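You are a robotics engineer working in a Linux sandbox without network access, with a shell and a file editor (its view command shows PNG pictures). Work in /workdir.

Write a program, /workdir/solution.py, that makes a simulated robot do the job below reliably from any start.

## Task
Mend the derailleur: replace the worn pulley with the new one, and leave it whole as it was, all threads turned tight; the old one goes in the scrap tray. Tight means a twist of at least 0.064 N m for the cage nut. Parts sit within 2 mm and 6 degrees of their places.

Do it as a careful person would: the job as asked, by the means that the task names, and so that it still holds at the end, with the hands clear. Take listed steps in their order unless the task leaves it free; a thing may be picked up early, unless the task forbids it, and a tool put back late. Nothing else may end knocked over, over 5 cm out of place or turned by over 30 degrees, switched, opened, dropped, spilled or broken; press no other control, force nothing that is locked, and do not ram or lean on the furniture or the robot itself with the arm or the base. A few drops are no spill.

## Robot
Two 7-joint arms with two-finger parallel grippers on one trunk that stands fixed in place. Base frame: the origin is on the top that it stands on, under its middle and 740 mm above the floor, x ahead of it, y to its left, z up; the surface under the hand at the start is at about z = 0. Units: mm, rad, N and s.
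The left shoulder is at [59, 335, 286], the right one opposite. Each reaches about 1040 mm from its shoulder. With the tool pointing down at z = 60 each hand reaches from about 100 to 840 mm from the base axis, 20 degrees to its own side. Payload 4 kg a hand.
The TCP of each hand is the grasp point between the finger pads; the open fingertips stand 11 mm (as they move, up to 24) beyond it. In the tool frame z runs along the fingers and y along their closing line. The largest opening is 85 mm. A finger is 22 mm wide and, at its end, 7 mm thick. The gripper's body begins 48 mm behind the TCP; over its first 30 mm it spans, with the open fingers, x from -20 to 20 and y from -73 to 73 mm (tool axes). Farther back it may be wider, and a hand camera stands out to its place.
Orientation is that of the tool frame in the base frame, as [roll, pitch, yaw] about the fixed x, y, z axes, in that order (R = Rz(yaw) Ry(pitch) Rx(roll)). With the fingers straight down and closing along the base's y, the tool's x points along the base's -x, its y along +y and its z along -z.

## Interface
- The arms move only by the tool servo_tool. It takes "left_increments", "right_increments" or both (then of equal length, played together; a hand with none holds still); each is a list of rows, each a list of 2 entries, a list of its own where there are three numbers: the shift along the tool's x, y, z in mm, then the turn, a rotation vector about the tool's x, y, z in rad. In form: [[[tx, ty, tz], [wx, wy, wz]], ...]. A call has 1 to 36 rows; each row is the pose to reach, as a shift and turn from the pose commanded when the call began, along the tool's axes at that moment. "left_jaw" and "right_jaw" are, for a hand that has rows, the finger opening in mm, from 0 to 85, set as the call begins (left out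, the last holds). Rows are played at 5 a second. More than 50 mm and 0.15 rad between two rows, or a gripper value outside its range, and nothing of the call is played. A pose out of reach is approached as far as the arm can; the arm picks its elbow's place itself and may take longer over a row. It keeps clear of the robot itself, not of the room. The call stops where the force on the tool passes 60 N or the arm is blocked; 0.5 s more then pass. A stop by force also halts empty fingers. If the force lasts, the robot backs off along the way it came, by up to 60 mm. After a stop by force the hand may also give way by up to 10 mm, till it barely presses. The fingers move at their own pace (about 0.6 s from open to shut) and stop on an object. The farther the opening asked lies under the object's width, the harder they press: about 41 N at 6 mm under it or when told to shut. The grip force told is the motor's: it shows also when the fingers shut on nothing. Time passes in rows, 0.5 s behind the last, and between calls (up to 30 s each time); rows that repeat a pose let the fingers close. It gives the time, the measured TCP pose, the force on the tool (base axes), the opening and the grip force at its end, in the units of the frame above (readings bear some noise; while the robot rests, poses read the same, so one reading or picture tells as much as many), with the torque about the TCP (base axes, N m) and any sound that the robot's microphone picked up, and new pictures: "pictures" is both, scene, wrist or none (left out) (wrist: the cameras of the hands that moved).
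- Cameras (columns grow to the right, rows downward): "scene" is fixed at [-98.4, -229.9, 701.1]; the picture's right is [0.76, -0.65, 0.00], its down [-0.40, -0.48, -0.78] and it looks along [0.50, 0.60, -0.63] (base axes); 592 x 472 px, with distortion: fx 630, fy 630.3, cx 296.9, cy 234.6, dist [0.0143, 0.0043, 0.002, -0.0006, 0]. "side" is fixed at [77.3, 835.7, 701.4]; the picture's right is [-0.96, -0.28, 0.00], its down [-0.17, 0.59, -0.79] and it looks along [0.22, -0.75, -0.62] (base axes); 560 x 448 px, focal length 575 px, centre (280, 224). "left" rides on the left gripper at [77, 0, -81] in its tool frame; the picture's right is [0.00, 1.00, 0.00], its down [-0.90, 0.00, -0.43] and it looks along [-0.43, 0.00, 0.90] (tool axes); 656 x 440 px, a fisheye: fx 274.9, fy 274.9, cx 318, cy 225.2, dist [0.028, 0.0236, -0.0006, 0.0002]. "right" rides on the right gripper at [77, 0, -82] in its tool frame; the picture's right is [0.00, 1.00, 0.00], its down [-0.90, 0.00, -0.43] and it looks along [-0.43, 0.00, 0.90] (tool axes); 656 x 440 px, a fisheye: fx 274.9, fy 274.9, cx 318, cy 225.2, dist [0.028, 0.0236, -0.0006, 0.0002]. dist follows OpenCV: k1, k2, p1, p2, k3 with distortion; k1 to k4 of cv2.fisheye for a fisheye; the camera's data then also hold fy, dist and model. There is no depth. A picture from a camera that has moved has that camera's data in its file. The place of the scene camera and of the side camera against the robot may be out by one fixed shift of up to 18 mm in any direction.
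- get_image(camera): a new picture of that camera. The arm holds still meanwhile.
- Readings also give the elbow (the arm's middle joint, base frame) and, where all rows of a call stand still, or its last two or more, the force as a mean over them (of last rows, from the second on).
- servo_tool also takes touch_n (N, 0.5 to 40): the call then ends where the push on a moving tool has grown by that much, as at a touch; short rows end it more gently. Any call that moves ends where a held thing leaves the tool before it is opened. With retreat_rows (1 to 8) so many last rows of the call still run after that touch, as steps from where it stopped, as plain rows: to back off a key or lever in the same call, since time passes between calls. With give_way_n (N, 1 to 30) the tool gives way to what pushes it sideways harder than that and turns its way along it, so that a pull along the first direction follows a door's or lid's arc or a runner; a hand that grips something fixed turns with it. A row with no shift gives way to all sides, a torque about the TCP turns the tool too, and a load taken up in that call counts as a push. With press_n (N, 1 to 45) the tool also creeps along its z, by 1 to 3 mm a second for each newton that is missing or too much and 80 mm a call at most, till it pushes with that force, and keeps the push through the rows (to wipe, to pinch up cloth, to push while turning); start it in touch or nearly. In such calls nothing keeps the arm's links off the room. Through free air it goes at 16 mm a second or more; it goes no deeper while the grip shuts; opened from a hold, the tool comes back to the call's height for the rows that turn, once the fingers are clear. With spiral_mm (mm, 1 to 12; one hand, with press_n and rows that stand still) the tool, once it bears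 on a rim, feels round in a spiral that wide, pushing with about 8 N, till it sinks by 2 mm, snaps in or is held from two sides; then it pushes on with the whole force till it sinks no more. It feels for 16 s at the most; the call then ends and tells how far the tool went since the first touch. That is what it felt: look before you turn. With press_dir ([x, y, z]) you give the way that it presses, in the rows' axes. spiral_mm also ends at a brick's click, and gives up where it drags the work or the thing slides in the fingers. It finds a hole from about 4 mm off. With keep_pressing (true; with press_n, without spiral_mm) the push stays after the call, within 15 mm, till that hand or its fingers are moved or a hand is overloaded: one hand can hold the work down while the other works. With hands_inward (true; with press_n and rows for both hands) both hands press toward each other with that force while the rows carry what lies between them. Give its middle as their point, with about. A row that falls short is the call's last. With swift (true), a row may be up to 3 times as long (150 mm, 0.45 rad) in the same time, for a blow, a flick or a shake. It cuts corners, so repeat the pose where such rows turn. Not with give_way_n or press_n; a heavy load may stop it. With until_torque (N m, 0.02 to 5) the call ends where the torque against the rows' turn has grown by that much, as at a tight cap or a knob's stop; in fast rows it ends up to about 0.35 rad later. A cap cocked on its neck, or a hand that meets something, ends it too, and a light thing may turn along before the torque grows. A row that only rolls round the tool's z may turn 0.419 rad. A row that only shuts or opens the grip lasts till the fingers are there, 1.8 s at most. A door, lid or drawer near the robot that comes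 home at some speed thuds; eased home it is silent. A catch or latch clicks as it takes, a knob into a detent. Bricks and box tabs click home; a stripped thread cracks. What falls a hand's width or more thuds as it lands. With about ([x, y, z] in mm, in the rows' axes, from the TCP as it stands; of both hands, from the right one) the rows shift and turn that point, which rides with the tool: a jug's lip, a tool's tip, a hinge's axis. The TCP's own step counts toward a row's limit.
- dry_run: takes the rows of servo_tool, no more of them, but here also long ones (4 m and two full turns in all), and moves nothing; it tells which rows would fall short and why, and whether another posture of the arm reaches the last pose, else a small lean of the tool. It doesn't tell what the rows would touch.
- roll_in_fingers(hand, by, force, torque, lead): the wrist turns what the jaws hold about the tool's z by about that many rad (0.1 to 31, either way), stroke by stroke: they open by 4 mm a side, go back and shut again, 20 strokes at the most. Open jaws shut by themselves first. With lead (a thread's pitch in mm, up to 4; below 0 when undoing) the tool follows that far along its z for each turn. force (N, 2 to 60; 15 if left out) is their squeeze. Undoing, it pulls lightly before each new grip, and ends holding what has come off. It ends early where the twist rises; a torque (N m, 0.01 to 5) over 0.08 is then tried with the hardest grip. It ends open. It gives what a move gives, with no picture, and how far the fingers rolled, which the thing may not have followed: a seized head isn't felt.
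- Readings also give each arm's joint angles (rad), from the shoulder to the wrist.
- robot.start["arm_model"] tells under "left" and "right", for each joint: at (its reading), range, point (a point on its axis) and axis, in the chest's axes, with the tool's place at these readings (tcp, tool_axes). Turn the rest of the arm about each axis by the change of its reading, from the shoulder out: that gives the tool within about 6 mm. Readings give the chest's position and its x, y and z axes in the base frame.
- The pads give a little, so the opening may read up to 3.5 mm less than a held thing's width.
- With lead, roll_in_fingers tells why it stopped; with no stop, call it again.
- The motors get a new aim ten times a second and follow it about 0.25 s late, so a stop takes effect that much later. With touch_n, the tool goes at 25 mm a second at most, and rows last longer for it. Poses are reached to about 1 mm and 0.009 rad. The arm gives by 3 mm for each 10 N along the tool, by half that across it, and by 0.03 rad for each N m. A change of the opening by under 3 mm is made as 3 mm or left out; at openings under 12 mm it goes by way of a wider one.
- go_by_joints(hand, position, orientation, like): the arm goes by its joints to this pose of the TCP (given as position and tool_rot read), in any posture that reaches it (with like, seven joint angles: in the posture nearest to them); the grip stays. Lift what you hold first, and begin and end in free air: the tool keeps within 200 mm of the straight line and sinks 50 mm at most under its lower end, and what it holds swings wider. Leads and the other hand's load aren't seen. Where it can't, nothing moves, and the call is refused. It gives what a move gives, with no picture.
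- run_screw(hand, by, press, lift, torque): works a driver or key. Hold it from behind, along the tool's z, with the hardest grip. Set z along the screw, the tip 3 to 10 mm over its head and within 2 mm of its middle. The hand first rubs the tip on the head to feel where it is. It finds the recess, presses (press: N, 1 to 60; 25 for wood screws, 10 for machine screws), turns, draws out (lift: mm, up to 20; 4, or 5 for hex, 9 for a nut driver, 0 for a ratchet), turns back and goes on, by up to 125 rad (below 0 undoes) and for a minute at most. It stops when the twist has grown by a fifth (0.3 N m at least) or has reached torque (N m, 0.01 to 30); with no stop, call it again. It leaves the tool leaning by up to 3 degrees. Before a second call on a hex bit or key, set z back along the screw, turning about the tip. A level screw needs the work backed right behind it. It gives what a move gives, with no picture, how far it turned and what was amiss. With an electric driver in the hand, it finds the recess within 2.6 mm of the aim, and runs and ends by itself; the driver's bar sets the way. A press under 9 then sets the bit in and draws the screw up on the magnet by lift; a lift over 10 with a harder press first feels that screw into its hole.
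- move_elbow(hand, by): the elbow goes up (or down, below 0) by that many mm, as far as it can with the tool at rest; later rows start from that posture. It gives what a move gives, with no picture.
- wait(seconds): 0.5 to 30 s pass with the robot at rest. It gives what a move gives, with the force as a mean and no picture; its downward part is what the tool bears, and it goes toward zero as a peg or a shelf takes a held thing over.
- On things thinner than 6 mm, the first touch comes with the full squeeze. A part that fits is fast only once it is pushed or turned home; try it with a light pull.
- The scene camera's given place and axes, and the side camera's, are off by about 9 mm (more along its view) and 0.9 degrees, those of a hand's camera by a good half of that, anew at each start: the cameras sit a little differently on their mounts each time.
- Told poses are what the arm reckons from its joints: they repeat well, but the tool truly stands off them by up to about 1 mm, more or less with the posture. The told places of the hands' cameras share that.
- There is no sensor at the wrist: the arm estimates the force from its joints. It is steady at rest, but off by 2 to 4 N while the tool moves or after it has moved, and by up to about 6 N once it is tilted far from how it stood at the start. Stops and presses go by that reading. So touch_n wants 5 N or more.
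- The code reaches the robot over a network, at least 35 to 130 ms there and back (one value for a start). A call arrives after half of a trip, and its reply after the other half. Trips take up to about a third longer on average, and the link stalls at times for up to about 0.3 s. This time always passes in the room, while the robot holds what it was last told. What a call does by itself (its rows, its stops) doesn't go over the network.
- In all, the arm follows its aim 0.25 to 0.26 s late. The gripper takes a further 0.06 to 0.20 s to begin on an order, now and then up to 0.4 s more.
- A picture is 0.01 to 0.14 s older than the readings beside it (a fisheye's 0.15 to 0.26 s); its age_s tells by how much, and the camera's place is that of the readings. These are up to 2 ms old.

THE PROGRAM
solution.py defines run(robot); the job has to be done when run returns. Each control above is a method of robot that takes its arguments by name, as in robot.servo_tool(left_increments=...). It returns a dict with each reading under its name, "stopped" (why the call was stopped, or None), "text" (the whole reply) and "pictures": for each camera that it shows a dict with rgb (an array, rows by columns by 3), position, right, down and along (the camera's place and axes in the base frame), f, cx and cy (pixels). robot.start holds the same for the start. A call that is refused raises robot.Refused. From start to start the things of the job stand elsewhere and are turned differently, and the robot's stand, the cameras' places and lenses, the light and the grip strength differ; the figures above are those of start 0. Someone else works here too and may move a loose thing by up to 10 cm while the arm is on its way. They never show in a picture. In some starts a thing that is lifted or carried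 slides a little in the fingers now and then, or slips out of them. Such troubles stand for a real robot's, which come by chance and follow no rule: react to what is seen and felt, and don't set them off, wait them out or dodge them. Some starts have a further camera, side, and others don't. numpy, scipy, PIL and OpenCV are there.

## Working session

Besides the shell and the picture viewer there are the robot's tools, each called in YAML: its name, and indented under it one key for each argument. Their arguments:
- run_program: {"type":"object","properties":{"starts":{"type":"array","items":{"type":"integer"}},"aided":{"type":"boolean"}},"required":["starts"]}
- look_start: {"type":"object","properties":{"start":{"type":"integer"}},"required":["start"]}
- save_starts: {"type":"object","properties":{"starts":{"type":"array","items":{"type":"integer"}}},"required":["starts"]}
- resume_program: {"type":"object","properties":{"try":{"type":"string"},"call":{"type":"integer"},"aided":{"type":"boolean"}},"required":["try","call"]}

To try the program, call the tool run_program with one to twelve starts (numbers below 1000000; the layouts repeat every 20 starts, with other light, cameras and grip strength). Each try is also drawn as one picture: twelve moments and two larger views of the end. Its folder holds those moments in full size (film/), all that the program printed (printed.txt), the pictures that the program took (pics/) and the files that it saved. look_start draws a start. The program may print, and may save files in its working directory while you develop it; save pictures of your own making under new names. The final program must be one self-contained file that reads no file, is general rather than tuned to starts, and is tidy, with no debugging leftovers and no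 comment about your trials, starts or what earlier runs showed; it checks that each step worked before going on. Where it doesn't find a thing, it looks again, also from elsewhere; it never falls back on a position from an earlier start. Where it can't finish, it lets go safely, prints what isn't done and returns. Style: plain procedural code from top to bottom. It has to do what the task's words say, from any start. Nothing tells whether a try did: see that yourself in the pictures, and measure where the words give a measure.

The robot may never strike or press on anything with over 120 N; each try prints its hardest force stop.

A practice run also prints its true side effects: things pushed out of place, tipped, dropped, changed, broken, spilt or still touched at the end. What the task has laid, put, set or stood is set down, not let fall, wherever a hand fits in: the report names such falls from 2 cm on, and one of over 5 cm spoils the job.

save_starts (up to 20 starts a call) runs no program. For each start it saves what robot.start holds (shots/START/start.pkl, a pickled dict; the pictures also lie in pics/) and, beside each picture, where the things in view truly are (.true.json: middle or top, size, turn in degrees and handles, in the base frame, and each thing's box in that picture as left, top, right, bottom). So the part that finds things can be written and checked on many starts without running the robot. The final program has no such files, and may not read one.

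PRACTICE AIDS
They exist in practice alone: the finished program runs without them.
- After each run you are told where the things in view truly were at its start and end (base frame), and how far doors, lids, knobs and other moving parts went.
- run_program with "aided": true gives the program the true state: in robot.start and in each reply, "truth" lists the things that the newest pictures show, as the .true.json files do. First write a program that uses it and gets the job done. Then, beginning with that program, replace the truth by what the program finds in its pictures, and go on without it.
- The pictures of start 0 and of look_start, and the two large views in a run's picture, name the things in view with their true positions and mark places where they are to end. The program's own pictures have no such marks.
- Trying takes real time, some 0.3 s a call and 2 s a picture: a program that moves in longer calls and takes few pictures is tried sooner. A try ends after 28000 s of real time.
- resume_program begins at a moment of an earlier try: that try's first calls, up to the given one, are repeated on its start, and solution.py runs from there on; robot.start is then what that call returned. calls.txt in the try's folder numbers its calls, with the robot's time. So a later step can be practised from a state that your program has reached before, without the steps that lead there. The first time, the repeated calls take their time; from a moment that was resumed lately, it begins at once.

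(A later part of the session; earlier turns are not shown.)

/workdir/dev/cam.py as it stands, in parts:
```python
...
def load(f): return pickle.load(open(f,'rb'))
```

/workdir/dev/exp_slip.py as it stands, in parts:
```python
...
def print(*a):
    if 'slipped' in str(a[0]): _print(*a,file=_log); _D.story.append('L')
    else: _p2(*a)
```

```bash
cd /workdir && sed -n 860,1330p dev/main.py
```

```text
    """Shut the fingers on a part and note how it sits in them, give or take slack. Tells whether they hold it."""
    set_jaw(job, 0)
    if abs(opening(job) - part.width) > (0.4 * part.width if slack else 2.5):
        set_jaw(job, max(wide(part), opening(job) + 6))
        return False
    p, R = measured(job)
    job.held = SimpleNamespace(part=part, offset=R.T @ (place - p) * [1, 0, 1], R=R, lean=yaw_and_lean(job)[1],
                               width=opening(job), slack=slack)
    dbg("gripped", part.name, (R.T @ (place - p)).round(2), opening(job)) #DBG
    return True


def sits_well(job, view):
    """Measure the held part between the fingers. Tells whether it still sits as it was gripped."""
    held, (p, R) = job.held, measured(job)
    back = held.R @ R.T
    as_gripped = SimpleNamespace(picture=view.picture, eye=back @ (view.eye - p), axes=view.axes @ back.T)
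    top = held.R @ held.offset + [0, 0, held.part.thick]
    yaw = np.arctan2(-held.R[0, 1], held.R[1, 1])
    seen = match(as_gripped, held.part.outline, top, 6, turns_of(held.part) if held.part is job.parts.new else [yaw],
                 held.part.grain)
    shift = turned((seen.place - top)[:2], -yaw)
    dbg("in hand", held.part.name, shift.round(2), seen.score) #DBG
    if seen.score < 0.7 * held.part.least or np.abs(shift).max() > 2.2:
        return False
    held.offset[1] += shift[1]
    return True


def release(job):
    jaw, job.held = max(wide(job.held.part), job.held.width + 6), None
    set_jaw(job, jaw)
    feel(job, job.p[2] + 12, step=4, force=10)


def carry(job, place, yaw):
    """Bring the held part over a place. Gives the TCP's height with the part down on it."""
    p = place - down(yaw, job.held.lean) @ job.held.offset
    fly(job, p, yaw, job.held.lean)
    return p[2]


def park(job, all_round=False):
    """Set the held part down on the bare board."""
    part, slack = job.held.part, job.held.slack
    for _ in range(4):
        place, yaw = free_spot(job, part, job.held.lean, all_round)
        z = carry(job, place, yaw)
        move(job, at(job.p, z + 36 + slack), step=20)
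        if -7 < land(job, z) < 7 + slack:
            p, R = measured(job)
            dbg("park", part.name, place, p[2] - z) #DBG
            part.place, part.turn = at(p + R @ job.held.offset, place[2]), yaw
            release(job)
            return True
        job.board.bare &= ~covered_by(job, part, place, yaw, -5)
        part.spot = None
    raise Failed("the " + part.name + " could not be set down")


def yaws_for(place, turn, period):
    """The yaws within the wrist's range at which the fingers fit a part that is turned so."""
    easy, period = easy_yaw(place), period or np.pi / 12
    yaws = nearest(turn, period, easy) + period * np.arange(-12, 13)
    return yaws[np.abs(yaws - easy) < 2.6]


def choose_grip(job, part, grips):
    """The grip in reach whose pads get best at the part, also with some mm to spare, or None.

    Each grip is a place, a yaw, a lean, a shift along the tool's x, an opening and a cost of its own.
    """
    heights = relief(job, part, grips[0][0])
    maps, best, least = [widened(heights, margin) for margin in (1, 4, 8)], None, np.inf
    for place, yaw, lean, shift, jaw, cost in sorted(grips, key=lambda grip: grip[-1]):
        if cost >= least:
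            break
        R = down(yaw, lean)
        p = grip_point(part, place, R) + shift * R[:, 0]
        if reachable(p, R):
            heads = part.thick / 2 - part.gap - rises(job, maps, p, R, part.width, jaw)
            on_pads = np.minimum(heads * np.cos(lean), 11 - np.abs(shift + heads * np.sin(lean)))
            losses = np.maximum(min(part.thick / 2 - part.gap, 3) - on_pads, 0)
            cost += 15 * losses[0] + 5 * min(losses[1], 4) + 2 * min(losses[2], 4)
            if cost < least:
                best, least = SimpleNamespace(place=place, p=p, R=R, yaw=yaw, lean=lean, jaw=jaw), cost
    dbg("grip choice", best and (best.p, round(best.yaw, 2), best.lean, best.jaw), least) #DBG
    return best


def neat_grip(job, part):
    """How to take a part that lies flat. The tool leans only where the arm is short of room, and never for a nut."""
    leans = [0.0] if part in job.parts.nuts else np.arange(0, 0.61, 0.05)
    return choose_grip(job, part, [(part.place, yaw, lean, 0, wide(part), 100 * lean + abs(yaw - job.stand.turn))
                                   for lean, yaw in product(leans, yaws_for(part.place, part.turn, part.period))])


def pick_up(job, part):
    """Take a part that lies flat on the board or its peg, seen from two viewpoints. Tells whether the hand holds it."""
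    top, way = part.place + [0, 0, part.thick], neat_grip(job, part)
    above = way and look_at(job, top, way.yaw, jaw=wide(part) + 20)
    if not above:
        return False
    lying = job.board.middle[2] + part.thick
    first = best_fit(above, part, sight_line(above, top, lying), 12, (0, PEG_SHOULDER) if part is job.parts.new else (0,))
    if first.score < part.least or part in job.parts.nuts and nut_on_its_side(above, first.place).score > first.score:
        return False
    part.place, part.turn = first.place - [0, 0, part.thick], first.turn
    way = neat_grip(job, part)
    if not way:
        return False
    fly(job, way.p, way.yaw, way.lean)
    move(job, way.p + [0, 0, 42], step=20)
    close = look(job)
    second = match(close, part.outline, first.place, 6, [first.turn], part.grain)
    top, miss = crossing(above, first.place, close, second.place)
    dbg("crossing", part.name, first.place.round(2), top.round(2), miss, first.score, second.score) #DBG
    raised = top[2] > lying + 4.5
    if second.score < 0.8 * part.least or miss > 1.5 or raised and part is not job.parts.new:
        return False

    place = sight_line(above, first.place, top[2] if raised else lying) - [0, 0, part.thick]
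    p = grip_point(part, place, way.R) - (0 if raised else 14 * way.lean) * way.R[:, 0]
    move(job, at(p, job.p[2]), jaw=wide(part))
    corner = tip_length(wide(part)) * np.cos(way.lean) + 11 * np.sin(way.lean)
    felt = land(job, place[2] + corner)
    dbg("ground", felt) #DBG
    if felt > 3.5:
        return False
    if felt > -4.5:
        place[2] += felt
        p[2] = job.p[2] + (part.gap if part.gap > THIN_GAP else 0)
    move(job, at(job.p, p[2]), step=4)
    if not grip(job, part, place):
        return False
    feel(job, job.p[2] + 12, step=3, force=10)
    return True


def look_closer(job, part, pose):
    """Better the pose of a part that lies level, and tell a nut on its side from one that stands."""
    pose.turn, pose.exact, pose.tipped = np.arctan2(pose.axes[1, 0], pose.axes[0, 0]), False, False
    view = look_at(job, pose.centre, job.stand.turn, job.level + TRAVEL_LEVEL + 15)
    if view:
        fits = [best_fit(view, part, pose.centre + [0, 0, part.thick / 2], 6)]
        fits += [nut_on_its_side(view, pose.centre + [0, 0, 6])] if part in job.parts.nuts else []
        seen = max(fits, key=lambda fit: fit.score)
        if seen.score > 1.15 * part.least:
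            pose.centre, pose.turn = at(seen.place, pose.centre[2]), seen.turn
            pose.exact, pose.tipped = True, seen is not fits[0]
    if part in job.parts.nuts:
        pose.axes = np.eye(3)


def rough_grips(job, part, pose, place, tried):
    """The grips for a part that lies anyhow. A nut on its side is best taken across its corners, with a strong lean."""
    is_plate, grips = part is job.parts.plate, []
    spots = [place + along * pose.axes[:, 0] for along in ((0, -6, 6, -12, 12) if is_plate else (0,))]
    aligned = yaws_for(place, pose.turn, part.period if is_plate else np.pi)
    others = [] if is_plate else yaws_for(place, job.stand.turn, None)
    for spot, yaw in product(spots, [*aligned, *others]):
        righting = pose.tipped and yaw in aligned
        cost = (30 * abs(down(yaw)[:, 1] @ pose.axes[:, 2]) + np.linalg.norm(spot - place) / 2
                + (25 * (not righting) if pose.tipped else 4 * abs(np.sin(3 * (yaw - pose.turn))) * (part in job.parts.nuts))
                + 30 * sum(abs(np.sin(yaw - way.yaw)) < 0.2 and np.linalg.norm((spot - way.place)[:2]) < 5 for way in tried))
        grips += [(spot, yaw, lean, shift, part.width + spare,
                   cost + 40 * abs(abs(lean) - 0.5 * righting) + abs(shift) + (spare < 10) * (-2 if pose.exact else 15))
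                  for lean, shift, spare in product(np.arange(-4, 5) / 8, np.arange(-4, 5) * 2.0, (17, 8))]
    return grips


def fish_out(job, part, pose, tried):
    """Grip a part that lies anyhow, in a way not tried before, and lay it flat on the board. Tells whether it did."""
    look_closer(job, part, pose)
    centre = pose.centre
    floor = max([ground(job, centre)] + [box[0][2] for box in obstacles(job, part)
                                         if beside(centre, *box) < 0 and box[0][2] < centre[2] + 3])
    place = at(centre, max(floor, centre[2] - part.thick / 2 - 2))
    way = choose_grip(job, part, rough_grips(job, part, pose, place, tried))
    if not way:
        return False
    deeper = 12 if place[2] < floor + 3 else (2, 7, -2)[len(tried) % 3]
    tried.append(way)
    fly(job, way.p, way.yaw, way.lean, way.jaw)
    if feel(job, way.p[2] + 6, step=4) or feel(job, way.p[2] - deeper):
        move(job, job.p + [0, 0, tip_length(part.width) - tip_length(way.jaw) + part.gap - 2 * THIN_GAP])
    tips = tip_length(part.width) * np.cos(way.lean) + 11 * abs(np.sin(way.lean))
    if not grip(job, part, at(centre, job.p[2] - tips), slack=min(part.half, 35)):
        return False

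    low = job.p
    if centre[2] < job.level - 35 and beside(centre, job.stand.place, job.stand.turn, (54, 22)) < part.half:
        outward = np.sign(turned(centre[:2] - job.stand.place[:2], -job.stand.turn)) * [0, 20]
        move(job, low + at(turned(outward, job.stand.turn), 4), step=3, touch_n=10)
    if feel(job, job.level + TRAVEL_LEVEL, step=4, force=12):
        move(job, low, step=4, touch_n=10)
        release(job)
        return False
    if pose.tipped:
        job.held.lean = -way.lean
    return park(job, all_round=part in job.parts.nuts and (pose.tipped or not pose.exact))


def take_off(job, part):
    """Lift a part off its stud; a nut is unscrewed first. Tells whether the hand holds it."""
    if part in job.parts.nuts:
        return unscrew(job, part)
    sight_stand(job, jaw=wide(part))
    place, yaw = stud_place(job, part.stud, part.seat), job.stand.turn
    p = grip_point(part, place, down(yaw))
    fly(job, p, yaw)
    in_place = abs(land(job, p[2] - part.gap)) < 2.2 if part is job.parts.shield else descend(job, p[2])
    if not in_place or not grip(job, part, place):
        return False
    low = job.p
    if feel(job, low[2] + STUD_LEVEL - part.seat + 3, force=10):
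        move(job, low, step=2)
        release(job)
        return False
    return True


def handle(job, part, put_down):
    """Take a part and put it down. One that slips out, or isn't where it was, is looked for and laid flat first."""
    dbg_check(job, put_down.__name__, part) #DBG
    home, pose, tried, misses = part.place, None, [], []
    if home is not None:
        job.board.bare |= covered_by(job, part, home, part.turn, 8) & job.surveys[0].bare
    for attempt in range(14):
        try:
            if pose:
                misses.append(pose.centre)
                known = fish_out(job, part, pose, tried)
            else:
                known = take_off(job, part) if part.place is None else pick_up(job, part)
                if known and put_down(job):
                    return
        except Lost as mishap:
            print(f"The {part.name} {mishap}.")
            known = False
        dbg("attempt", attempt, part.name, "fish" if pose else "take", known, loud=True) #DBG
        if known:
            home, pose, tried, misses = part.place, None, [], []
            continue
        set_jaw(job, max(wide(part), opening(job)))
        pose = search_for(job, part, misses)
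        if not pose:
            part.place, misses = None if attempt % 2 else home, []
    raise Failed("the " + part.name + " could not be put in its place")


def score_on_stud(job, view, part):
    """How well a part's outline shows at its seat."""
    return best_fit(view, part, stud_place(job, part.stud, part.seat + part.thick), 2.5).score


def put_on(job):
    """Lower the held part down its stud. One that has slid in the fingers or won't go on is set aside again."""
    part = job.held.part
    is_nut = part in job.parts.nuts
    rest, leeway = (part.seat + THREAD_LENGTH, 1.8) if is_nut else (part.seat, 4.5)
    for _ in range(2):
        before = sight_stand(job)
        if not sits_well(job, before):
            break
        score_without = score_on_stud(job, before, part)
        z = carry(job, stud_place(job, part.stud, rest), job.stand.turn)
        feel(job, z + STUD_LEVEL - rest + 3, step=4) or feel(job, z - 9)
        dbg("put on", part.name, measured(job)[0][2] - z) #DBG
        for _ in range(2):
            if measured(job)[0][2] > z + 1.8:
                servo(job, [[[0, 0, 0], [0, 0, 0]]] * 2, press_n=8, spiral_mm=3, press_dir=(-job.R[2]).tolist())
                dbg("spiral", part.name, measured(job)[0][2] - z) #DBG
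        if abs(measured(job)[0][2] - z) < leeway:
            part.place = part.spot = None
            if not is_nut:
                release(job)
            elif not screw_down(job, part):
                return False
            score = score_on_stud(job, sight_stand(job, jaw=85), part)
            dbg("on stud", part.name, score_without, score) #DBG
            if score < min(score_without + 0.08, 1.3 * part.least):
                raise Lost("is not seen on its stud")
            return True
        feel(job, z + STUD_LEVEL - rest + 3, step=2, force=10)
    park(job)
    return False


def spin(job, by, pitch=0.0, **options):
    """Roll the tool about its own axis; above 0 screws down, and the tool follows the thread."""
    count = int(np.ceil(abs(by) / 0.41889))
    return servo(job, [[[0, 0, pitch * angle / (2 * np.pi)], [0, 0, angle]]
                       for angle in by * np.arange(1, count + 1) / count], **options)


def unscrew(job, nut):
    """Turn a nut off, stroke by stroke, until it can be lifted. Tells whether the hand holds it."""
    view = sight_stand(job, jaw=wide(nut))
    seen = best_fit(view, nut, stud_place(job, nut.stud, STUD_LEVEL), 2.5)
    if seen.score < 0.8 * nut.least:
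        return False
    place = stud_place(job, nut.stud, nut.seat)
    yaw = nearest(seen.turn, nut.period, easy_yaw(place) - STROKE / 2)
    p = grip_point(nut, place, down(yaw))
    fly(job, p, yaw)
    if not descend(job, p[2]):
        return False
    needed = int(np.ceil(THREAD_TURN / STROKE))
    for stroke in range(1, needed + 5):
        if not grip(job, nut, at(measured(job)[0], job.level + THREAD_LENGTH)):
            return False
        stopped = spin(job, -STROKE, THREAD_PITCH)
        if stroke >= needed and not stopped:
            low = job.p
            if not feel(job, low[2] + 9, force=8):
                return True
            move(job, low, step=2)
        job.held = None
        set_jaw(job, wide(nut))
        if stopped:
            return False
        spin(job, STROKE)
    return False


def screw_down(job, nut):
    """Run the held nut down its thread, then tighten it by torque. Tells whether it is tight on its seat."""
    job.held = None
    last_yaw, turn = easy_yaw(job.p) - STROKE / 2, 0.0
    while turn < THREAD_TURN - 1.5 * STROKE:
        set_jaw(job, 0)
        yaw = yaw_and_lean(job)[0]
        stopped = spin(job, yaw - last_yaw, THREAD_PITCH, until_torque=2 * TIGHT)
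        turn += yaw - yaw_and_lean(job)[0]
        set_jaw(job, wide(nut))
        if stopped:
            break
        spin(job, -STROKE)
    for _ in range(10):
        note(job, job.robot.roll_in_fingers(hand="left", by=8, lead=THREAD_PITCH, torque=TIGHT, force=40))
        job.p, job.R = measured(job)
        turn += abs(job.reading["fingers rolled"])
        dbg("turned", turn) #DBG
        at_the_end = abs(job.reading["fingers rolled"]) < 0.2 or turn > THREAD_TURN + STROKE
        if at_the_end and "torque asked" in (job.reading["stopped"] or ""):
            break
    else:
        raise Failed("the " + nut.name + " did not come tight")
    feel(job, job.p[2] + 14, step=4, force=10)
    return turn > THREAD_TURN - STROKE


def sight_tray(job):
    """Measure the loose tray anew. Gives the picture."""
    for _ in range(4):
        view = look_at(job, job.tray.place, job.stand.turn, job.level + TRAVEL_LEVEL + 30, None if job.held else 85)
        tray = view and match(view, rectangle(TRAY_HALF, 12), job.tray.place, 12,
                              job.tray.turn + np.arange(-0.15, 0.16, 0.03), 1.0)
        if tray and tray.score > 0.7:
            job.tray = tray
            return view
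        find_tray(job, look_round(job))
    raise Failed("the scrap tray was not found")


def tray_floor(job):
    return at(job.tray.place, job.board.middle[2] + TRAY_FLOOR)


def is_scrapped(job):
    """Tells whether the worn pulley shows in the tray."""
    view, worn = sight_tray(job), job.parts.worn
    return best_fit(view, worn, tray_floor(job) + [0, 0, worn.thick], 28).score > 0.85 * worn.least


def scrap(job):
    """Set the held pulley down in the middle of the tray."""
    part = job.held.part
    for _ in range(4):
        sight_tray(job)
        place = tray_floor(job)
        way = choose_grip(job, part, [(place, yaw, job.held.lean, 0, wide(part), abs(yaw - job.stand.turn))
                                      for yaw in yaws_for(place, job.tray.turn, np.pi / 2)])
        if not way:
            break
        z = carry(job, place, way.yaw)
        move(job, at(job.p, z + 45), step=20)
        if -7 < land(job, z) < 7:
            dbg("scrap", measured(job)[0][2] - z) #DBG
            part.place, part.spot = place, None
            release(job)
            if not is_scrapped(job):
                raise Lost("is not seen in the tray")
            return True
    raise Failed("the worn pulley could not be laid in the tray")


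# ---------------------------------------------------------------- the job

def find_the_work(job):
    """Find the derailleur, its board, the tray and the new pulley, and keep a spot free for the largest part."""
    find_stand(job)
    rest_right_arm(job)
    calibrate(job)
    middle = at(job.stand.place, job.level + BOARD_LEVEL)
    cells = np.moveaxis(np.indices((2 * MAP_HALF + 1,) * 2), 0, -1) - MAP_HALF + middle[:2]
    job.board = SimpleNamespace(middle=middle, turn=job.stand.turn, cells=cells, outline=None, bare=None)
    for level in (SURVEY_LEVEL, SURVEY_LEVEL - 50, SURVEY_LEVEL + 60):
        views = look_round(job, level)
        if find_tray(job, views) and find_new_pulley(job, views):
            job.board.outline = board_outline(views, middle, job.stand.turn)
            survey(job)
            free_spot(job, job.parts.plate, 0.0)
            return
    raise Failed("the scrap tray or the new pulley was not found")


def inspect(job):
    """A last look: the worn pulley is in the tray, both nuts are on, and the pulley that was changed is red."""
    if not is_scrapped(job):
        handle(job, job.parts.worn, scrap)
    view, pulley = sight_stand(job, jaw=85), job.parts.new
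    for nut in job.parts.nuts:
        if score_on_stud(job, view, nut) < 0.8 * nut.least:
            raise Failed("the " + nut.name + " is not seen on its stud")
    dbg("redness", hub_redness(view, stud_place(job, pulley.stud, pulley.seat + pulley.thick))) #DBG
    if hub_redness(view, stud_place(job, pulley.stud, pulley.seat + pulley.thick)) < 0.06:
        raise Failed("the new pulley is not seen on its stud")


def let_go(job):
    """Set down what is held, and take the hand up and away."""
    mishaps = Failed, Lost, job.robot.Refused
    with suppress(*mishaps):
        if job.held:
            park(job)
    with suppress(*mishaps):
        if job.held:
            feel(job, job.level - PLATE_OVER_TABLE, step=4)
    job.held = None
    with suppress(*mishaps):
        set_jaw(job, opening(job) + 9)
        move(job, at(job.p, max(job.p[2], job.level + SURVEY_LEVEL)), step=20)


def run(robot):
    parts = describe_parts()
    job = SimpleNamespace(robot=robot, reading=robot.start, parts=parts, mount=np.zeros(6), level=PLATE_OVER_TABLE,
                          stand=None, tray=None, board=None, surveys=[], held=None)
    job.p, job.R = measured(job)
    steps = ([("take off", part, park) for part in (*parts.nuts, parts.plate, parts.shield)]
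             + [("scrap", parts.worn, scrap)]
             + [("fit", part, put_on) for part in (parts.new, parts.shield, parts.plate, *parts.nuts)])
    dbg_begin(job, steps) #DBG
    try:
        find_the_work(job)
        while steps:
            handle(job, *steps[0][1:])
            steps.pop(0)
            survey(job)
        inspect(job)
        print("The derailleur is mended.")
    except Exception as reason:
        print("Not finished:", repr(reason))
        print("Not done:", ", ".join(verb + " the " + part.name for verb, part, _ in steps) or "the last check")
        dbg_failure(job) #DBG
    let_go(job)
```

```bash
cd /workdir && cat dev/lg.sh; ls -d */ | head; ls tries 2>/dev/null | tail -15; cat dev/build.py; cat dev/exp_plain.py
```

```text
#!/bin/bash
# lg.sh run [pattern] [width]
d=/workdir/runs/$1; [ -d $d ] || d=$(ls -d /workdir/runs/$1* | head -1)
f=$d/log.txt; [ -f $f ] || f=$d/printed.txt
sed -e 's/left joints allow a turn about the tool.s z of: \[[^]]*\]//' -e 's/^\(PIC [0-9]* [^ ]*\).*/\1/' $f | grep -E "${2:-.}" | cut -c1-${3:-230}
dev/
pics/
runs/
shots/
start0/
import sys,re
src=open('/workdir/dev/main.py').read()
if len(sys.argv)>1 and sys.argv[1]=='final':
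    out=''.join(l for l in src.splitlines(True) if '#DBG' not in l)
else:
    out=src.replace('#DBGHEAD',open('/workdir/dev/dbghead.py').read())
    if len(sys.argv)>2: out+='\n'+open(sys.argv[2]).read()
open('/workdir/solution.py','w').write(out)
compile(out,'solution.py','exec'); print(len(out.splitlines()),'lines')
_fly,_handle=fly,handle
_rng=np.random.default_rng()
PDROP=0
TN={'first cage nut':'cage nut','second cage nut':'cage nut','cage plate':'outer cage plate','dust shield':'dust shield','worn pulley':'worn pulley','new pulley':'pulley'}
def handle(job,part,put_down):
    _D.drop=_rng.random()<PDROP; _D.flies=0; _D.last=put_down is not park and _rng.random()<0.5; _D.story=[]
    try: _handle(job,part,put_down)
    finally:
        if _D.story: _print(part.name[:6],put_down.__name__[:4],' '.join(_D.story))
def fly(job,p,yaw,lean=0.0,jaw=None):
    if job.held and getattr(_D,'drop',False) and not job.held.slack:
        _D.flies+=1
        if _D.flies>_D.last:
            _D.drop=False; u=_rng.random()*0.9; yaw0,lean0=yaw_and_lean(job)
            _fly(job,job.p+u*(at(p,job.p[2])-job.p),yaw0+u*(yaw-yaw0),lean0+u*(lean-lean0))
            held,job.held=job.held,None
            move(job,at(p,job.p[2]),yaw,lean,jaw=held.width+6); job.held=held; _D.story.append('DROP'); set_jaw(job,0)
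    _fly(job,p,yaw,lean,jaw)
_search=search_for
def search_for(job,part,misses):
    pose=_search(job,part,misses)
    T=[t for t in _D.truth if t['name']==TN[part.name] and 'centre' in t]
    if pose is None: _D.story.append('none')
    else:
        t=min(T,key=lambda t:np.linalg.norm(pose.centre-t['centre'])) if T else None
        _D.story.append('(%d,%d,%d'%tuple(pose.centre-at(job.stand.place,0))+(' t%d e%d)'%(t['tilt'],np.linalg.norm(pose.centre-t['centre'])) if t else ')'))
    return pose
_dbg=dbg
def dbg(*a,loud=False):
    _dbg(*a)
    if loud: _D.story.append(a[3][0]+'+-'[not a[4]])
_p2=print
def print(*a):
    if 'slipped' in str(a[0]): _print(*a,file=_log); _D.story.append('L')
    else: _p2(*a)
```

```bash
cd /workdir && cat dev/exp_slip.py; cat /tmp/tr.py; cat /tmp/ed.py; ls dev
```

```text
_fly,_handle=fly,handle
_rng=np.random.default_rng()
PDROP=0.55
TN={'first cage nut':'cage nut','second cage nut':'cage nut','cage plate':'outer cage plate','dust shield':'dust shield','worn pulley':'worn pulley','new pulley':'pulley'}
def handle(job,part,put_down):
    _D.drop=_rng.random()<PDROP; _D.flies=0; _D.last=put_down is not park and _rng.random()<0.5; _D.story=[]
    try: _handle(job,part,put_down)
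    finally:
        if _D.story: _print(part.name[:6],put_down.__name__[:4],' '.join(_D.story))
def fly(job,p,yaw,lean=0.0,jaw=None):
    if job.held and getattr(_D,'drop',False) and not job.held.slack:
        _D.flies+=1
        if _D.flies>_D.last:
            _D.drop=False; u=_rng.random()*0.9; yaw0,lean0=yaw_and_lean(job)
            _fly(job,job.p+u*(at(p,job.p[2])-job.p),yaw0+u*(yaw-yaw0),lean0+u*(lean-lean0))
            held,job.held=job.held,None
            move(job,at(p,job.p[2]),yaw,lean,jaw=held.width+6); job.held=held; _D.story.append('DROP'); set_jaw(job,0)
    _fly(job,p,yaw,lean,jaw)
_search=search_for
def search_for(job,part,misses):
    pose=_search(job,part,misses)
    T=[t for t in _D.truth if t['name']==TN[part.name] and 'centre' in t]
    if pose is None: _D.story.append('none')
    else:
        t=min(T,key=lambda t:np.linalg.norm(pose.centre-t['centre'])) if T else None
        _D.story.append('(%d,%d,%d'%tuple(pose.centre-at(job.stand.place,0))+(' t%d e%d)'%(t['tilt'],np.linalg.norm(pose.centre-t['centre'])) if t else ')'))
    return pose
_dbg=dbg
def dbg(*a,loud=False):
    _dbg(*a)
    if loud: _D.story.append(a[3][0]+'+-'[not a[4]])
_p2=print
def print(*a):
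    if 'slipped' in str(a[0]): _print(*a,file=_log); _D.story.append('L')
    else: _p2(*a)
import re,sys
run,name=sys.argv[1],sys.argv[2]
last=None
for l in open(f'/workdir/runs/{run}/log.txt'):
    if l.startswith('PIC'):
        m=re.findall(r'(?:^| )('+name+r'\[[^]]*\]/[^ \n]*)',l)
        if m and m!=last: print(l.split()[1],l.split()[2][-50:],m); last=m
s=open('/workdir/dev/main.py').read()
def between(a,b,new):
    global s
    i=s.index(a); j=s.index(b,i) if b else len(s)
    s=s[:i]+new+s[j:]
def rep(a,b):
    global s
    assert s.count(a)==1,(a,s.count(a))
    s=s.replace(a,b)
def done(): open('/workdir/dev/main.py','w').write(s)
build.py
cam.py
dbghead.py
est.py
exp_drop.py
exp_plain.py
exp_post.py
exp_slip.py
fit0.py
grid.py
h0.npy
lg.sh
lib0.py
lib1.py
m_left0.png
m_left1.png
m_right0.png
m_right1.png
m_scene0.png
m_scene1.png
main.py
main_v1.py
main_v2.py
main_v3.py
main_v4.py
mont.py
names.py
o1.png
o2.png
off.py
resume.py
summ.py
t1.py
t2.py
t3.py
t4.py
t5.py
t6.py
```

```bash
cd /workdir && ls runs | tail -14; dev/lg.sh 021_start106 . 260 | grep -n -B6 -A6 "out of reach" | head -60
```

```text
019_start77
020_start0
021_start100
021_start101
021_start102
021_start103
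021_start106
021_start109
021_start110
021_start111
021_start113
021_start114
021_start117
021_start128
662-  1021.7 rt1835 survey/look_round/look_at/fly/fly/move p[364.3 149.1 258.7] e[-0.7 -0.3 -0.1] F[1.1, -1.3, -2.0] Tz0.02 w85.0/0.1 J 
663-  1022.6 rt1835 survey/look_round/look_at/fly/fly p[364.4 149.9 258.4] e[-0.6  0.5 -0.4] F[-0.3, -2.1, -1.1] Tz0.05 w85.0/0.0 J[-0.32, 1.03, -1.94, 1.82, 0.95, 1.75, 3.06] 
664-PIC 82 survey/look_round/look_at/look
665-  1026.6 rt1838 survey/look_round/look_at/fly/fly/move p[255.2 279.7 257.9] e[ 0.2  0.3 -0.9] F[-0.3, -2.3, -0.7] Tz0.06 w85.0/0.1 J 
666-  1035.2 rt1843 survey/look_round/look_at/fly/fly p[255.1 279.4 258.5] e[ 0.1 -0.  -0.3] F[1.3, -0.1, 0.2] Tz-0.04 w85.0/0.1 J[2.3, -1.0, 0.78, 2.22, 0.64, 1.72, 3.01] 
667-PIC 83 survey/look_round/look_at/look
668:  1040.0 rt1846 survey/look_round/look_at/fly/fly/move p[302.9 348.6 258.3] e[-62.2 -90.8  -0.5] F[0.1, -2.9, -0.3] Tz0.0 w85.0/0.1 J left hand out of reach, approached as far as the arm can: row 4 (row 4: joint 6, 7 at its end (1 is at the shoulder); short by
669-  1053.0 rt1853 survey/look_round/look_at/fly/fly p[364.5 439.2 258.2] e[-0.6 -0.2 -0.6] F[3.6, -0.7, -1.1] Tz0.13 w85.0/0.1 J[-2.56, -0.98, -1.09, 1.9, -0.85, 1.75, -0.03] 
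670-PIC 84 survey/look_round/look_at/look
671-  1057.2 rt1857 survey/look_round/look_at/fly/fly/move p[440.  279.  258.9] e[-0.  -0.4  0.1] F[1.0, 0.8, -1.6] Tz-0.05 w85.0/0.1 J 
672-  1063.8 rt1860 survey/look_round/look_at/fly/fly p[440.1 279.6 258. ] e[ 0.1  0.2 -0.8] F[0.8, 0.7, 0.0] Tz0.0 w85.0/0.0 J[0.12, 0.23, -0.02, 1.76, 0.0, 1.15, -1.7] 
673-PIC 85 survey/look_round/look_at/look
674-  1067.5 rt1863 survey/look_round/look_at/fly/fly/move p[364.8 319.4 258.7] e[-0.3 -0.  -0.1] F[3.4, -0.7, 0.2] Tz0.1 w85.0/0.1 J 
```

```bash
cd /workdir && python3 /tmp/tr.py 021_start102 '[a-z_ ]*leaflet[a-z_ ]*' | head -20; grep -m1 PIC runs/021_start102/log.txt | cut -c1-900; cat dev/dbghead.py
```

```text
PIC 1 find_stand/look_at/look dust_shield[315, 332, 88]/-90.0/0 pulley[205, 180, 21]/-90.0/0 dust_shield[315, 268, 88]/-90.0/0 pulley[315, 268, 82]/-90.0/0 outer_cage_plate[315, 300, 92]/-90.0/0 cage_nut[315, 332, 98]/-90.0/0 cage_nut[315, 268, 98]/-90.0/0 worn_pulley[315, 332, 82]/-90.0/0 scrap_tray[325, 142, 13]/-90.0/None derailleur_stand[315, 295, 56]/-90.0/0
import pickle, time, sys, traceback, os
_D = SimpleNamespace(t0=time.time(), n=0, fits=[], quiet=False)
np.set_printoptions(precision=3, suppress=True, linewidth=200)
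_log=open('log.txt','w',buffering=1); _print=print
def print(*a):
    _print(*a,file=_log)
    if not str(a[0]).startswith(('##','  ','PIC','Traceback')): _print(*a)
def dbg(*a,loud=False):
    print('>>' if loud else '##', *a)
def dbg_begin(job,steps): pass
def _where():
    names=[]; f=sys._getframe(2)
    while f and f.f_code.co_name not in ('run','find_the_work'):
        if f.f_code.co_name not in ('note','servo'): names.append(f.f_code.co_name)
        f=f.f_back
    return '/'.join(names[::-1])
def dbg_reading(job):
    r=job.reading; p,R=measured(job); w=_where()
    extra=' | '.join(l for l in r['text'].split('\n') if not l.startswith(('right_','chest','left_','time_s','truth','stops so far')))
    if w.endswith('look') and not extra: return
    print('  %.1f rt%.0f %s p%s e%s F%s Tz%s w%s/%s J%s %s'%(r['time_s'],time.time()-_D.t0,w,p,(p-job.p).round(1),r['left_force'],r['left_torque'][2],r['left_gripper_width'],r['left_grasp_force'],np.round(r['left_joint angles'],2).tolist() if w.endswith('fly') else '',extra[:260]))
def dbg_picture(job,reply):
    _D.n+=1; _D.fits=[]
    pic=reply['pictures']['left']; _D.truth=reply.get('truth',[])
    T=[t for t in reply.get('truth',[]) if any(k in t['name'] for k in ('nut','plate','shield','pulley','stand','tray')) and 'end plate' not in t['name'] and 'block' not in t['name']]
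    pickle.dump(dict(pic=pic,last={k:v for k,v in job.reading.items() if k not in('pictures','text')},truth=T,mount=job.mount,level=job.level,where=_where(),held=job.held and job.held.part.name,stand=job.stand,tray=job.tray,tag=getattr(_D,'tag',None)),open('v%03d.pkl'%_D.n,'wb'))
    print('PIC',_D.n,_where(),' '.join('%s%s/%s/%s'%(t['name'].replace(' ','_'),[int(v) if v==int(v) else v for v in t.get('centre',t.get('top'))],t['yaw'],t.get('tilt')) for t in T))
def dbg_fit(image,pts,score,place,turn):
    if _D.quiet: return
    im=np.clip(image,0,255).astype(np.uint8)[:,:,::-1]; k=220/im.shape[0]
    im=cv2.resize(im,(220,220),interpolation=cv2.INTER_CUBIC).copy()
    for i,j in pts: cv2.circle(im,(int((j+.5)*k),int((i+.5)*k)),0,(0,255,0),-1)
    cv2.putText(im,'%d %.2f'%(_D.n,score),(2,14),0,0.5,(255,255,0),1)
    _D.fits.append(im); cv2.imwrite('f%03d_%d.png'%(_D.n,len(_D.fits)),im)
    print('   fit',_D.n,len(_D.fits),_where(),place.round(2),'%.3f'%turn,'score %.2f'%score)
def dbg_image(name,im):
    cv2.imwrite('%s%03d.png'%(name,_D.n),np.clip(im,0,255).astype(np.uint8)[:,:,::-1])
def dbg_failure(job):
    print(traceback.format_exc())
    try:
        look(job)
        if not job.held: set_jaw(job,min(85,opening(job)+9))
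        if job.stand:
            look_at(job,stud_place(job,(0,0),BOARD_LEVEL),job.stand.turn,job.level+SURVEY_LEVEL)
    except Exception as e: print('dbg failure',repr(e))
def dbg_check(job,step,part):
    d={k:v for k,v in vars(job).items() if k!='robot'}
    d['reading']={k:v for k,v in job.reading.items() if k!='pictures'}
    d['surveys']=[]
    name='ck_%s_%s.pkl'%(step,part.name.replace(' ','_'))
    if not os.path.exists(name): pickle.dump(d,open(name,'wb'))
    print('## CHECK',name,job.reading['time_s'])
```

```bash
cd /workdir && dev/lg.sh 021_start106 . 300 | sed -n 640,664p; echo; dev/lg.sh 021_start106 'survey/look_round/look_at/fly/fly ' 200 | sed -n 1,12p
```

```text
  855.1 rt1329 handle/handle/put_on/screw_down/set_jaw p[365.8 330.5 122.3] e[ 0.4  0.5 -0.4] F[-0.8, -2.8, 0.2] Tz-0.13 w11.9/38.1 J 
  860.0 rt1356 handle/handle/put_on/screw_down/spin p[365.7 331.4 121.8] e[ 0.3  1.4 -0.4] F[-1.8, -3.2, -2.7] Tz0.01 w11.9/37.9 J  | stopped in row 10 (left hand): the torque grew by the amount asked; the commanded pose is now the measured one
  861.0 rt1358 handle/handle/put_on/screw_down/set_jaw p[366.  331.4 121.9] e[0.3 0.  0.1] F[1.2, -1.8, 0.7] Tz0.03 w21.3/0.1 J 
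  895.0 rt1461 handle/handle/put_on/screw_down p[365.3 330.8 120.8] e[-0.4 -0.6 -1. ] F[0.6, -2.5, 0.7] Tz-0.1 w19.2/0.0 J fingers rolled: 7.994 | strokes: 4
## turned 19.888556771429826
  939.0 rt1583 handle/handle/put_on/screw_down p[365.1 330.9 119.7] e[-0.2  0.1 -1.1] F[3.4, -1.5, -2.5] Tz0.02 w19.2/0.0 J fingers rolled: 7.994 | strokes: 4
## turned 27.882556771429826
  973.9 rt1690 handle/handle/put_on/screw_down p[365.6 331.1 118.3] e[ 0.5  0.2 -1.4] F[1.4, -0.9, -2.3] Tz-0.06 w19.2/0.1 J fingers rolled: 7.994 | strokes: 4
## turned 35.876556771429826
  1001.2 rt1785 handle/handle/put_on/screw_down p[366.  331.2 118.3] e[0.4 0.1 0. ] F[0.9, 0.6, -0.9] Tz0.05 w19.2/0.1 J fingers rolled: 2.862 | strokes: 3 | stopped: the twist at the wrist rose to the torque asked for
## turned 38.73855677142983
  1012.8 rt1828 handle/handle/put_on/screw_down p[366.1 331.1 118. ] e[ 0.1 -0.1 -0.3] F[1.7, -1.0, -0.4] Tz0.06 w19.2/0.1 J fingers rolled: 0.0 | strokes: 2 | stopped: the twist at the wrist rose to the torque asked for
## turned 38.73855677142983
  1014.2 rt1829 handle/handle/put_on/screw_down/feel/move p[365.6 331.  131.5] e[-0.5 -0.1 -0.5] F[3.2, 0.6, -2.5] Tz-0.14 w19.2/0.0 J 
  1015.0 rt1830 handle/handle/put_on/sight_stand/look_at/fly/fly/move p[366.  331.3 146. ] e[-0.1  0.2  0.2] F[0.4, -1.1, -1.7] Tz0.01 w19.2/0.0 J 
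  1018.0 rt1831 handle/handle/put_on/sight_stand/look_at/fly/fly/move p[364.6 246.7 145.7] e[-0.1 -0.4 -0.1] F[0.2, -0.4, -1.9] Tz0.04 w85.0/0.1 J 
  1018.8 rt1832 handle/handle/put_on/sight_stand/look_at/fly/fly p[364.4 246.7 145.3] e[-0.3 -0.4 -0.5] F[0.2, 0.8, -0.7] Tz-0.03 w85.0/0.0 J[-0.56, 1.3, -1.93, 2.14, 1.15, 1.72, 3.06] 
PIC 81 handle/handle/put_on/sight_stand/look_at/look
   fit 81 1 handle/handle/put_on/sight_stand/match [365.41 298.39  29.16] -1.582 score 0.74
   fit 81 2 handle/handle/put_on/sight_stand/match [364.68 299.63  29.16] -1.576 score 0.73
   fit 81 3 handle/handle/put_on/score_on_stud/best_fit/<genexpr>/match [365.57 330.95 102.76] 1.003 score 0.94
## on stud first cage nut 0.26260450492884574 0.9441873057903315
  1021.7 rt1835 survey/look_round/look_at/fly/fly/move p[364.3 149.1 258.7] e[-0.7 -0.3 -0.1] F[1.1, -1.3, -2.0] Tz0.02 w85.0/0.1 J 
  1022.6 rt1835 survey/look_round/look_at/fly/fly p[364.4 149.9 258.4] e[-0.6  0.5 -0.4] F[-0.3, -2.1, -1.1] Tz0.05 w85.0/0.0 J[-0.32, 1.03, -1.94, 1.82, 0.95, 1.75, 3.06] 
PIC 82 survey/look_round/look_at/look

  77.5 rt72 survey/look_round/look_at/fly/fly p[365.3 149.4 258.6] e[ 0.3 -0.  -0.2] F[1.5, -0.4, -1.4] Tz-0.03 w85.0/0.1 J[0.49, 0.17, -0.04, 1.84, 0.01, 1.13, -2.11] 
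  81.7 rt76 survey/look_round/look_at/fly/fly p[255.3 279.3 258.8] e[ 0.3 -0.1  0. ] F[2.5, -1.9, -0.4] Tz-0.2 w85.0/0.0 J[0.29, -0.2, 0.03, 2.2, 0.01, 1.14, -1.83] 
  86.7 rt80 survey/look_round/look_at/fly/fly p[364.5 439.6 258.7] e[-0.6  0.2 -0.1] F[2.0, -1.9, -3.1] Tz0.1 w85.0/0.1 J[-0.32, 0.09, 0.04, 1.92, -0.0, 1.12, -1.22] 
  92.7 rt84 survey/look_round/look_at/fly/fly p[439.6 279.3 258.7] e[-0.4 -0.1 -0.1] F[1.4, -0.7, 0.2] Tz-0.13 w85.0/0.1 J[0.12, 0.23, -0.01, 1.76, 0.0, 1.15, -1.7] 
  96.6 rt87 survey/look_round/look_at/fly/fly p[365.8 319.1 258.7] e[ 0.7 -0.3 -0.1] F[-0.3, -1.2, -1.1] Tz-0.18 w85.0/0.0 J[0.05, 0.05, 0.02, 1.97, -0.0, 1.12, -1.6] 
  226.9 rt401 survey/look_round/look_at/fly/fly p[365.1 149.9 258.7] e[ 0.1  0.5 -0.1] F[1.3, -0.9, 0.4] Tz-0.25 w84.7/0.0 J[0.58, 0.16, 0.06, 1.84, -0.01, 1.14, -2.09] 
  231.1 rt405 survey/look_round/look_at/fly/fly p[254.6 279.1 258.8] e[-0.4 -0.3  0. ] F[1.9, -1.9, -0.5] Tz-0.02 w84.7/0.0 J[0.26, -0.2, 0.01, 2.2, 0.0, 1.15, -1.82] 
  237.4 rt409 survey/look_round/look_at/fly/fly p[364.7 439.6 258.7] e[-0.4  0.2 -0.1] F[1.6, -1.1, -0.1] Tz-0.15 w84.7/0.0 J[-0.25, 0.09, 0.11, 1.92, -0.01, 1.12, -1.21] 
  242.4 rt413 survey/look_round/look_at/fly/fly p[439.7 279.8 258.8] e[-0.3  0.4  0. ] F[0.5, 0.5, -0.7] Tz-0.02 w84.7/0.1 J[0.13, 0.23, 0.0, 1.76, -0.0, 1.15, -1.7] 
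  246.4 rt416 survey/look_round/look_at/fly/fly p[365.9 319.5 258.9] e[0.8 0.1 0.1] F[3.3, -2.3, -1.4] Tz-0.07 w84.7/0.1 J[0.06, 0.06, 0.03, 1.97, -0.0, 1.12, -1.6] 
  376.4 rt725 survey/look_round/look_at/fly/fly p[365.5 149.5 258.7] e[ 0.5  0.1 -0.1] F[0.8, -0.8, -0.7] Tz0.01 w84.7/0.2 J[0.56, 0.17, 0.04, 1.84, -0.01, 1.14, -2.09] 
  381.6 rt729 survey/look_round/look_at/fly/fly p[255.3 279.3 259.5] e[ 0.3 -0.1  0.7] F[1.2, -1.4, -1.2] Tz-0.11 w84.7/0.1 J[0.28, -0.2, 0.02, 2.2, 0.0, 1.15, -1.83] 
```

```bash
cd /workdir && for r in runs/021_*; do echo -n "$r: "; python3 - <<EOF
import re,numpy as np
J=[eval(m) for m in re.findall(r' J(\[[^]]*\])',open('$r/log.txt').read())]
J=np.array(J); print(len(J),'min',J.min(0),'max',J.max(0),'bad',(np.abs(J[:,2])>0.5).sum())
EOF
done; python3 - <<EOF
import pickle
s=pickle.load(open('/workdir/shots/0/start.pkl','rb'))
print(s['arm_model']['left'])
EOF
```

```text
runs/021_start100: 113 min [-0.41 -0.34 -0.32  1.89 -0.21  0.65 -2.3 ] max [0.73 0.4  0.26 2.48 0.04 1.33 2.38] bad 0
runs/021_start101: 112 min [ 0.37  0.12 -0.45  1.22 -0.24  0.69 -2.61] max [1.14 0.72 0.45 2.26 0.29 1.37 2.26] bad 0
runs/021_start102: 114 min [-0.42 -0.34 -0.37  1.89 -0.22  0.64 -2.31] max [1.03 0.3  0.28 2.48 0.03 1.34 2.59] bad 0
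runs/021_start103: 114 min [-0.62 -0.36 -0.4   1.9  -0.31  0.64 -2.16] max [0.59 0.34 0.22 2.47 0.06 1.33 2.52] bad 0
runs/021_start106: 113 min [-2.56 -1.   -1.94  1.75 -0.85  0.66 -2.21] max [2.3  1.3  0.78 2.35 1.15 1.75 3.06] bad 6
runs/021_start109: 114 min [-0.38 -0.21 -0.39  1.75 -0.31  0.66 -2.24] max [0.8  0.41 0.6  2.36 0.16 1.32 2.21] bad 2
runs/021_start110: 113 min [-0.66 -0.21 -0.24  1.75 -0.23  0.67 -1.96] max [0.66 0.42 0.86 2.47 0.1  1.32 1.9 ] bad 2
runs/021_start111: 128 min [-0.92 -0.35 -0.21  1.8  -0.3   0.24 -2.56] max [0.51 0.51 0.51 2.46 0.43 1.33 2.02] bad 1
runs/021_start113: 114 min [-0.23 -0.16 -0.42  1.73 -0.31  0.67 -2.35] max [0.86 0.52 0.76 2.33 0.18 1.32 2.25] bad 2
runs/021_start114: 112 min [ 0.37  0.12 -0.45  1.21 -0.26  0.7  -2.62] max [1.32 0.76 0.74 2.25 0.28 1.37 2.3 ] bad 1
runs/021_start117: 113 min [ 0.37  0.12 -0.44  1.21 -0.21  0.66 -2.61] max [1.14 0.73 0.34 2.35 0.28 1.38 2.36] bad 0
runs/021_start128: 122 min [-0.49 -0.34 -0.3   1.9  -0.25  0.64 -2.31] max [1.02 0.3  0.49 2.48 0.04 1.33 2.57] bad 0
{'at': [-0.15813, 0.22183, 0.4496, 1.61024, -0.09896, 1.33413, -2.5227], 'range': [[-3.05433, 3.05433], [-2.19911, 2.19911], [-3.05433, 3.05433], [0.03491, 2.53073], [-3.05433, 3.05433], [-2.04204, 2.04204], [-3.05433, 3.05433]], 'point': [[60.0, 330.0, -128.3], [59.2, 335.3, 0.0], [103.8, 348.9, 205.3], [153.1, 350.9, 409.9], [321.4, 463.6, 360.0], [405.2, 523.3, 335.0], [405.0, 523.0, 167.5]], 'axis': [[0.0, 0.0, -1.0], [-0.1574, 0.9875, 0.0], [0.2172, 0.0346, 0.9755], [-0.5604, 0.8227, 0.0956], [0.7901, 0.5656, -0.2364], [-0.5822, 0.8131, -0.0004], [-0.0014, -0.0014, -1.0]], 'slides': [False, False, False, False, False, False, False], 'tcp': [404.8, 522.8, 25.5], 'tool_axes': [[-1.0, -0.0026, 0.0014], [-0.0026, 1.0, -0.0014],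 [-0.0014, -0.0014, -1.0]]}
```

```bash
cd /workdir && ls runs/021_start102 | grep -v -E '^(f|v)[0-9]' | head -40; dev/lg.sh 021_start102 '^## (park|grip choice|scrap)' 200; head -c 1500 runs/021_start102/calls.txt; python3 - <<EOF
import json
T=json.load(open('/workdir/shots/2/pics/000_scene.true.json'))
T=T if isinstance(T,list) else T.get('things',T)
for t in T: print(t)
EOF
```

```text
board019.png
board025.png
board031.png
board037.png
board043.png
board051.png
board060.png
board069.png
board078.png
board087.png
board096.png
calls.txt
ck_park_cage_plate.pkl
ck_park_dust_shield.pkl
ck_park_first_cage_nut.pkl
ck_park_second_cage_nut.pkl
ck_put_on_cage_plate.pkl
ck_put_on_dust_shield.pkl
ck_put_on_first_cage_nut.pkl
ck_put_on_new_pulley.pkl
ck_put_on_second_cage_nut.pkl
ck_scrap_worn_pulley.pkl
film
film.png
log.txt
pics
printed.txt
solution.py
## park first cage nut [290.547 447.376  10.164] -0.6995332572020985
## park second cage nut [358.547 395.376  10.164] -0.599997985431024
## park cage plate [210.547 115.376  10.164] -0.30062401478768663
## park dust shield [394.547 339.376  10.164] -0.6002287634424022
## grip choice (array([327.076, 138.442,  36.745]), np.float64(-1.57), np.float64(-0.0), 53.0) 0.003345606815505775
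## scrap -0.7994277318375609
## grip choice (array([207.222, 178.457,  40.551]), np.float64(-3.15), np.float64(0.15000000000000002), 52.7) 17.238604088050494
## grip choice (array([207.328, 180.069,  40.551]), np.float64(-3.14), np.float64(0.15000000000000002), 52.7) 17.236743884863237
## grip choice (array([395.263, 339.338,  33.95 ]), np.float64(-2.88), np.float64(0.0), 28.5) 1.3092609160579487
## grip choice (array([394.476, 339.492,  33.95 ]), np.float64(-2.95), np.float64(0.0), 28.5) 1.3740931315337712
## grip choice (array([210.273, 114.91 ,  34.214]), np.float64(-3.14), np.float64(0.0), 24.8) 1.5709651764155295
## grip choice (array([210.31 , 115.475,  34.214]), np.float64(-3.13), np.float64(0.0), 24.8) 1.559607457554916
## grip choice (array([290.687, 446.849,  35.161]), np.float64(-1.57), 0.0, 21.0) 4.5937774165061285e-05
## grip choice (array([290.391, 446.572,  35.161]), np.float64(-1.55), 0.0, 21.0) 0.020277146158475645
## grip choice (array([358.71 , 395.597,  35.161]), np.float64(-1.57), 0.0, 21.0) 0.00561965974685652
## grip choice (array([358.754, 394.585,  35.161]), np.float64(-1.63), 0.0, 21.0) 0.057125915702644026
1 3.6 s servo_tool
2 4.9 s go_by_joints
3 6.0 s wait
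4 7.0 s wait
5 7.1 s get_image
6 9.1 s servo_tool
7 10.7 s servo_tool
8 11.5 s go_by_joints
9 12.6 s wait
10 13.6 s wait
11 13.7 s get_image
12 17.1 s servo_tool
13 20.1 s servo_tool
14 21.5 s go_by_joints
15 22.6 s wait
16 22.6 s get_image
17 26.0 s servo_tool
18 26.8 s go_by_joints
19 27.9 s wait
20 27.9 s get_image
21 31.4 s servo_tool
22 32.2 s go_by_joints
23 33.3 s wait
24 33.3 s get_image
25 34.6 s servo_tool
26 35.5 s go_by_joints
27 36.5 s wait
28 36.6 s get_image
29 40.0 s servo_tool
30 43.0 s servo_tool
31 44.5 s go_by_joints
32 45.6 s wait
33 45.6 s get_image
34 49.0 s servo_tool
35 52.0 s servo_tool
36 53.5 s go_by_joints
37 55.5 s servo_tool
38 57.5 s servo_tool
39 58.5 s servo_tool
40 59.5 s servo_tool
41 60.4 s go_by_joints
42 61.5 s wait
43 62.5 s wait
44 62.6 s get_image
45 63.5 s servo_tool
46 64.2 s go_by_joints
47 65.3 s wait
48 65.4 s get_image
49 67.2 s servo_tool
50 68.2 s go_by_joints
51 69.2 s wait
52 69.3 s get_image
53 71.1 s servo_tool
54 72.0 s go_by_joints
55 73.0 s wait
56 73.1 s get_image
57 75.8 s servo_tool
58 78.8 s go_by_joints
59 79.8 s wait
60 79.9 s get_image
61 81.7 s servo_tool
62 82.4 s go_by_joints
63 83.5 s wait
64 83.6 s get_image
65 84.9 s servo_tool
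66 85.8 s go_by_joints
67 86.9 s wait
68 86.9 s get_image
69 89.7 s servo_tool
70 91.2 s go_by_joints
71 92.2 s wait
72 92.3 s get_image
73 94.2 s servo_tool
74 95.4 s go_by_joints
75 96.5 s wait
76 96.5 s get_image
77 98.5 s servo{'name': 'dust shield', 'centre': [315.0, 332.0, 88.0], 'size': [24.0, 23.0, 3.0], 'yaw': -90.0, 'tilt': 0, 'foot_top_z': [86.0, 89.0], 'box': [274, 302, 287, 305]}
{'name': 'pulley', 'centre': [205.0, 180.0, 21.0], 'size': [44.0, 44.0, 8.0], 'yaw': -90.0, 'tilt': 0, 'foot_top_z': [17.0, 25.0], 'box': [356, 322, 378, 330]}
{'name': 'dust shield', 'centre': [315.0, 268.0, 88.0], 'size': [24.0, 23.0, 3.0], 'yaw': -90.0, 'tilt': 0, 'foot_top_z': [86.0, 89.0]}
{'name': 'pulley', 'centre': [315.0, 268.0, 82.0], 'size': [44.0, 44.0, 8.0], 'yaw': -90.0, 'tilt': 0, 'foot_top_z': [78.0, 86.0], 'box': [290, 296, 309, 302]}
{'name': 'outer cage plate', 'centre': [315.0, 300.0, 92.0], 'size': [88.0, 24.0, 4.0], 'yaw': -90.0, 'tilt': 0, 'foot_top_z': [90.0, 94.0], 'box': [274, 293, 304, 303]}
{'name': 'cage nut', 'centre': [315.0, 332.0, 98.0], 'size': [14.0, 12.0, 9.0], 'yaw': -90.0, 'tilt': 0, 'foot_top_z': [94.0, 103.0], 'box': [278, 294, 284, 301]}
{'name': 'cage nut', 'centre': [315.0, 268.0, 98.0], 'size': [14.0, 12.0, 9.0], 'yaw': -90.0, 'tilt': 0, 'foot_top_z': [94.0, 103.0], 'box': [294, 288, 302, 293]}
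{'name': 'worn pulley', 'centre': [315.0, 332.0, 82.0], 'size': [44.0, 44.0, 8.0], 'yaw': -90.0, 'tilt': 0, 'foot_top_z': [78.0, 86.0], 'box': [269, 302, 292, 310]}
{'name': 'scrap tray', 'top': [325.0, 142.0, 13.0], 'size': [90.0, 100.0], 'yaw': -90.0}
{'name': 'pedal cage frame', 'centre': [385.0, -5.0, 65.0], 'size': [72.0, 28.0, 100.0], 'yaw': -90.0, 'tilt': 0, 'foot_top_z': [15.0, 115.0], 'box': [323, 257, 341, 302]}
{'name': 'tread block', 'centre': [390.0, -102.0, 53.0], 'size': [22.0, 25.0, 82.0], 'yaw': -90.0, 'tilt': 0, 'foot_top_z': [12.0, 94.0], 'box': [343, 260, 354, 293]}
{'name': 'tread block', 'centre': [310.0, -102.0, 53.0], 'size': [22.0, 25.0, 82.0], 'yaw': -90.0, 'tilt': 0, 'foot_top_z': [12.0, 94.0], 'box': [371, 264, 379, 298]}
{'name': 'outer end plate', 'centre': [315.0, -5.0, 20.0], 'size': [72.0, 28.0, 3.0], 'yaw': -90.0, 'tilt': 0, 'foot_top_z': [18.0, 21.0], 'box': [348, 298, 367, 305]}
{'name': 'chrome barrel', 'centre': [245.0, -102.0, 52.0], 'size': [16.0, 16.0, 80.0], 'yaw': -90.0, 'tilt': 0, 'foot_top_z': [12.0, 92.0]}
{'name': 'black dust cap', 'centre': [248.0, -5.0, 22.0], 'size': [26.0, 26.0, 25.0], 'yaw': -90.0, 'tilt': 0, 'foot_top_z': [9.0, 34.0]}
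{'name': 'block board', 'centre': [290.0, -40.0, 14.0], 'size': [180.0, 260.0, 28.0], 'yaw': -90.0, 'tilt': 0, 'foot_top_z': [0.0, 28.0], 'box': [319, 290, 438, 319]}
```

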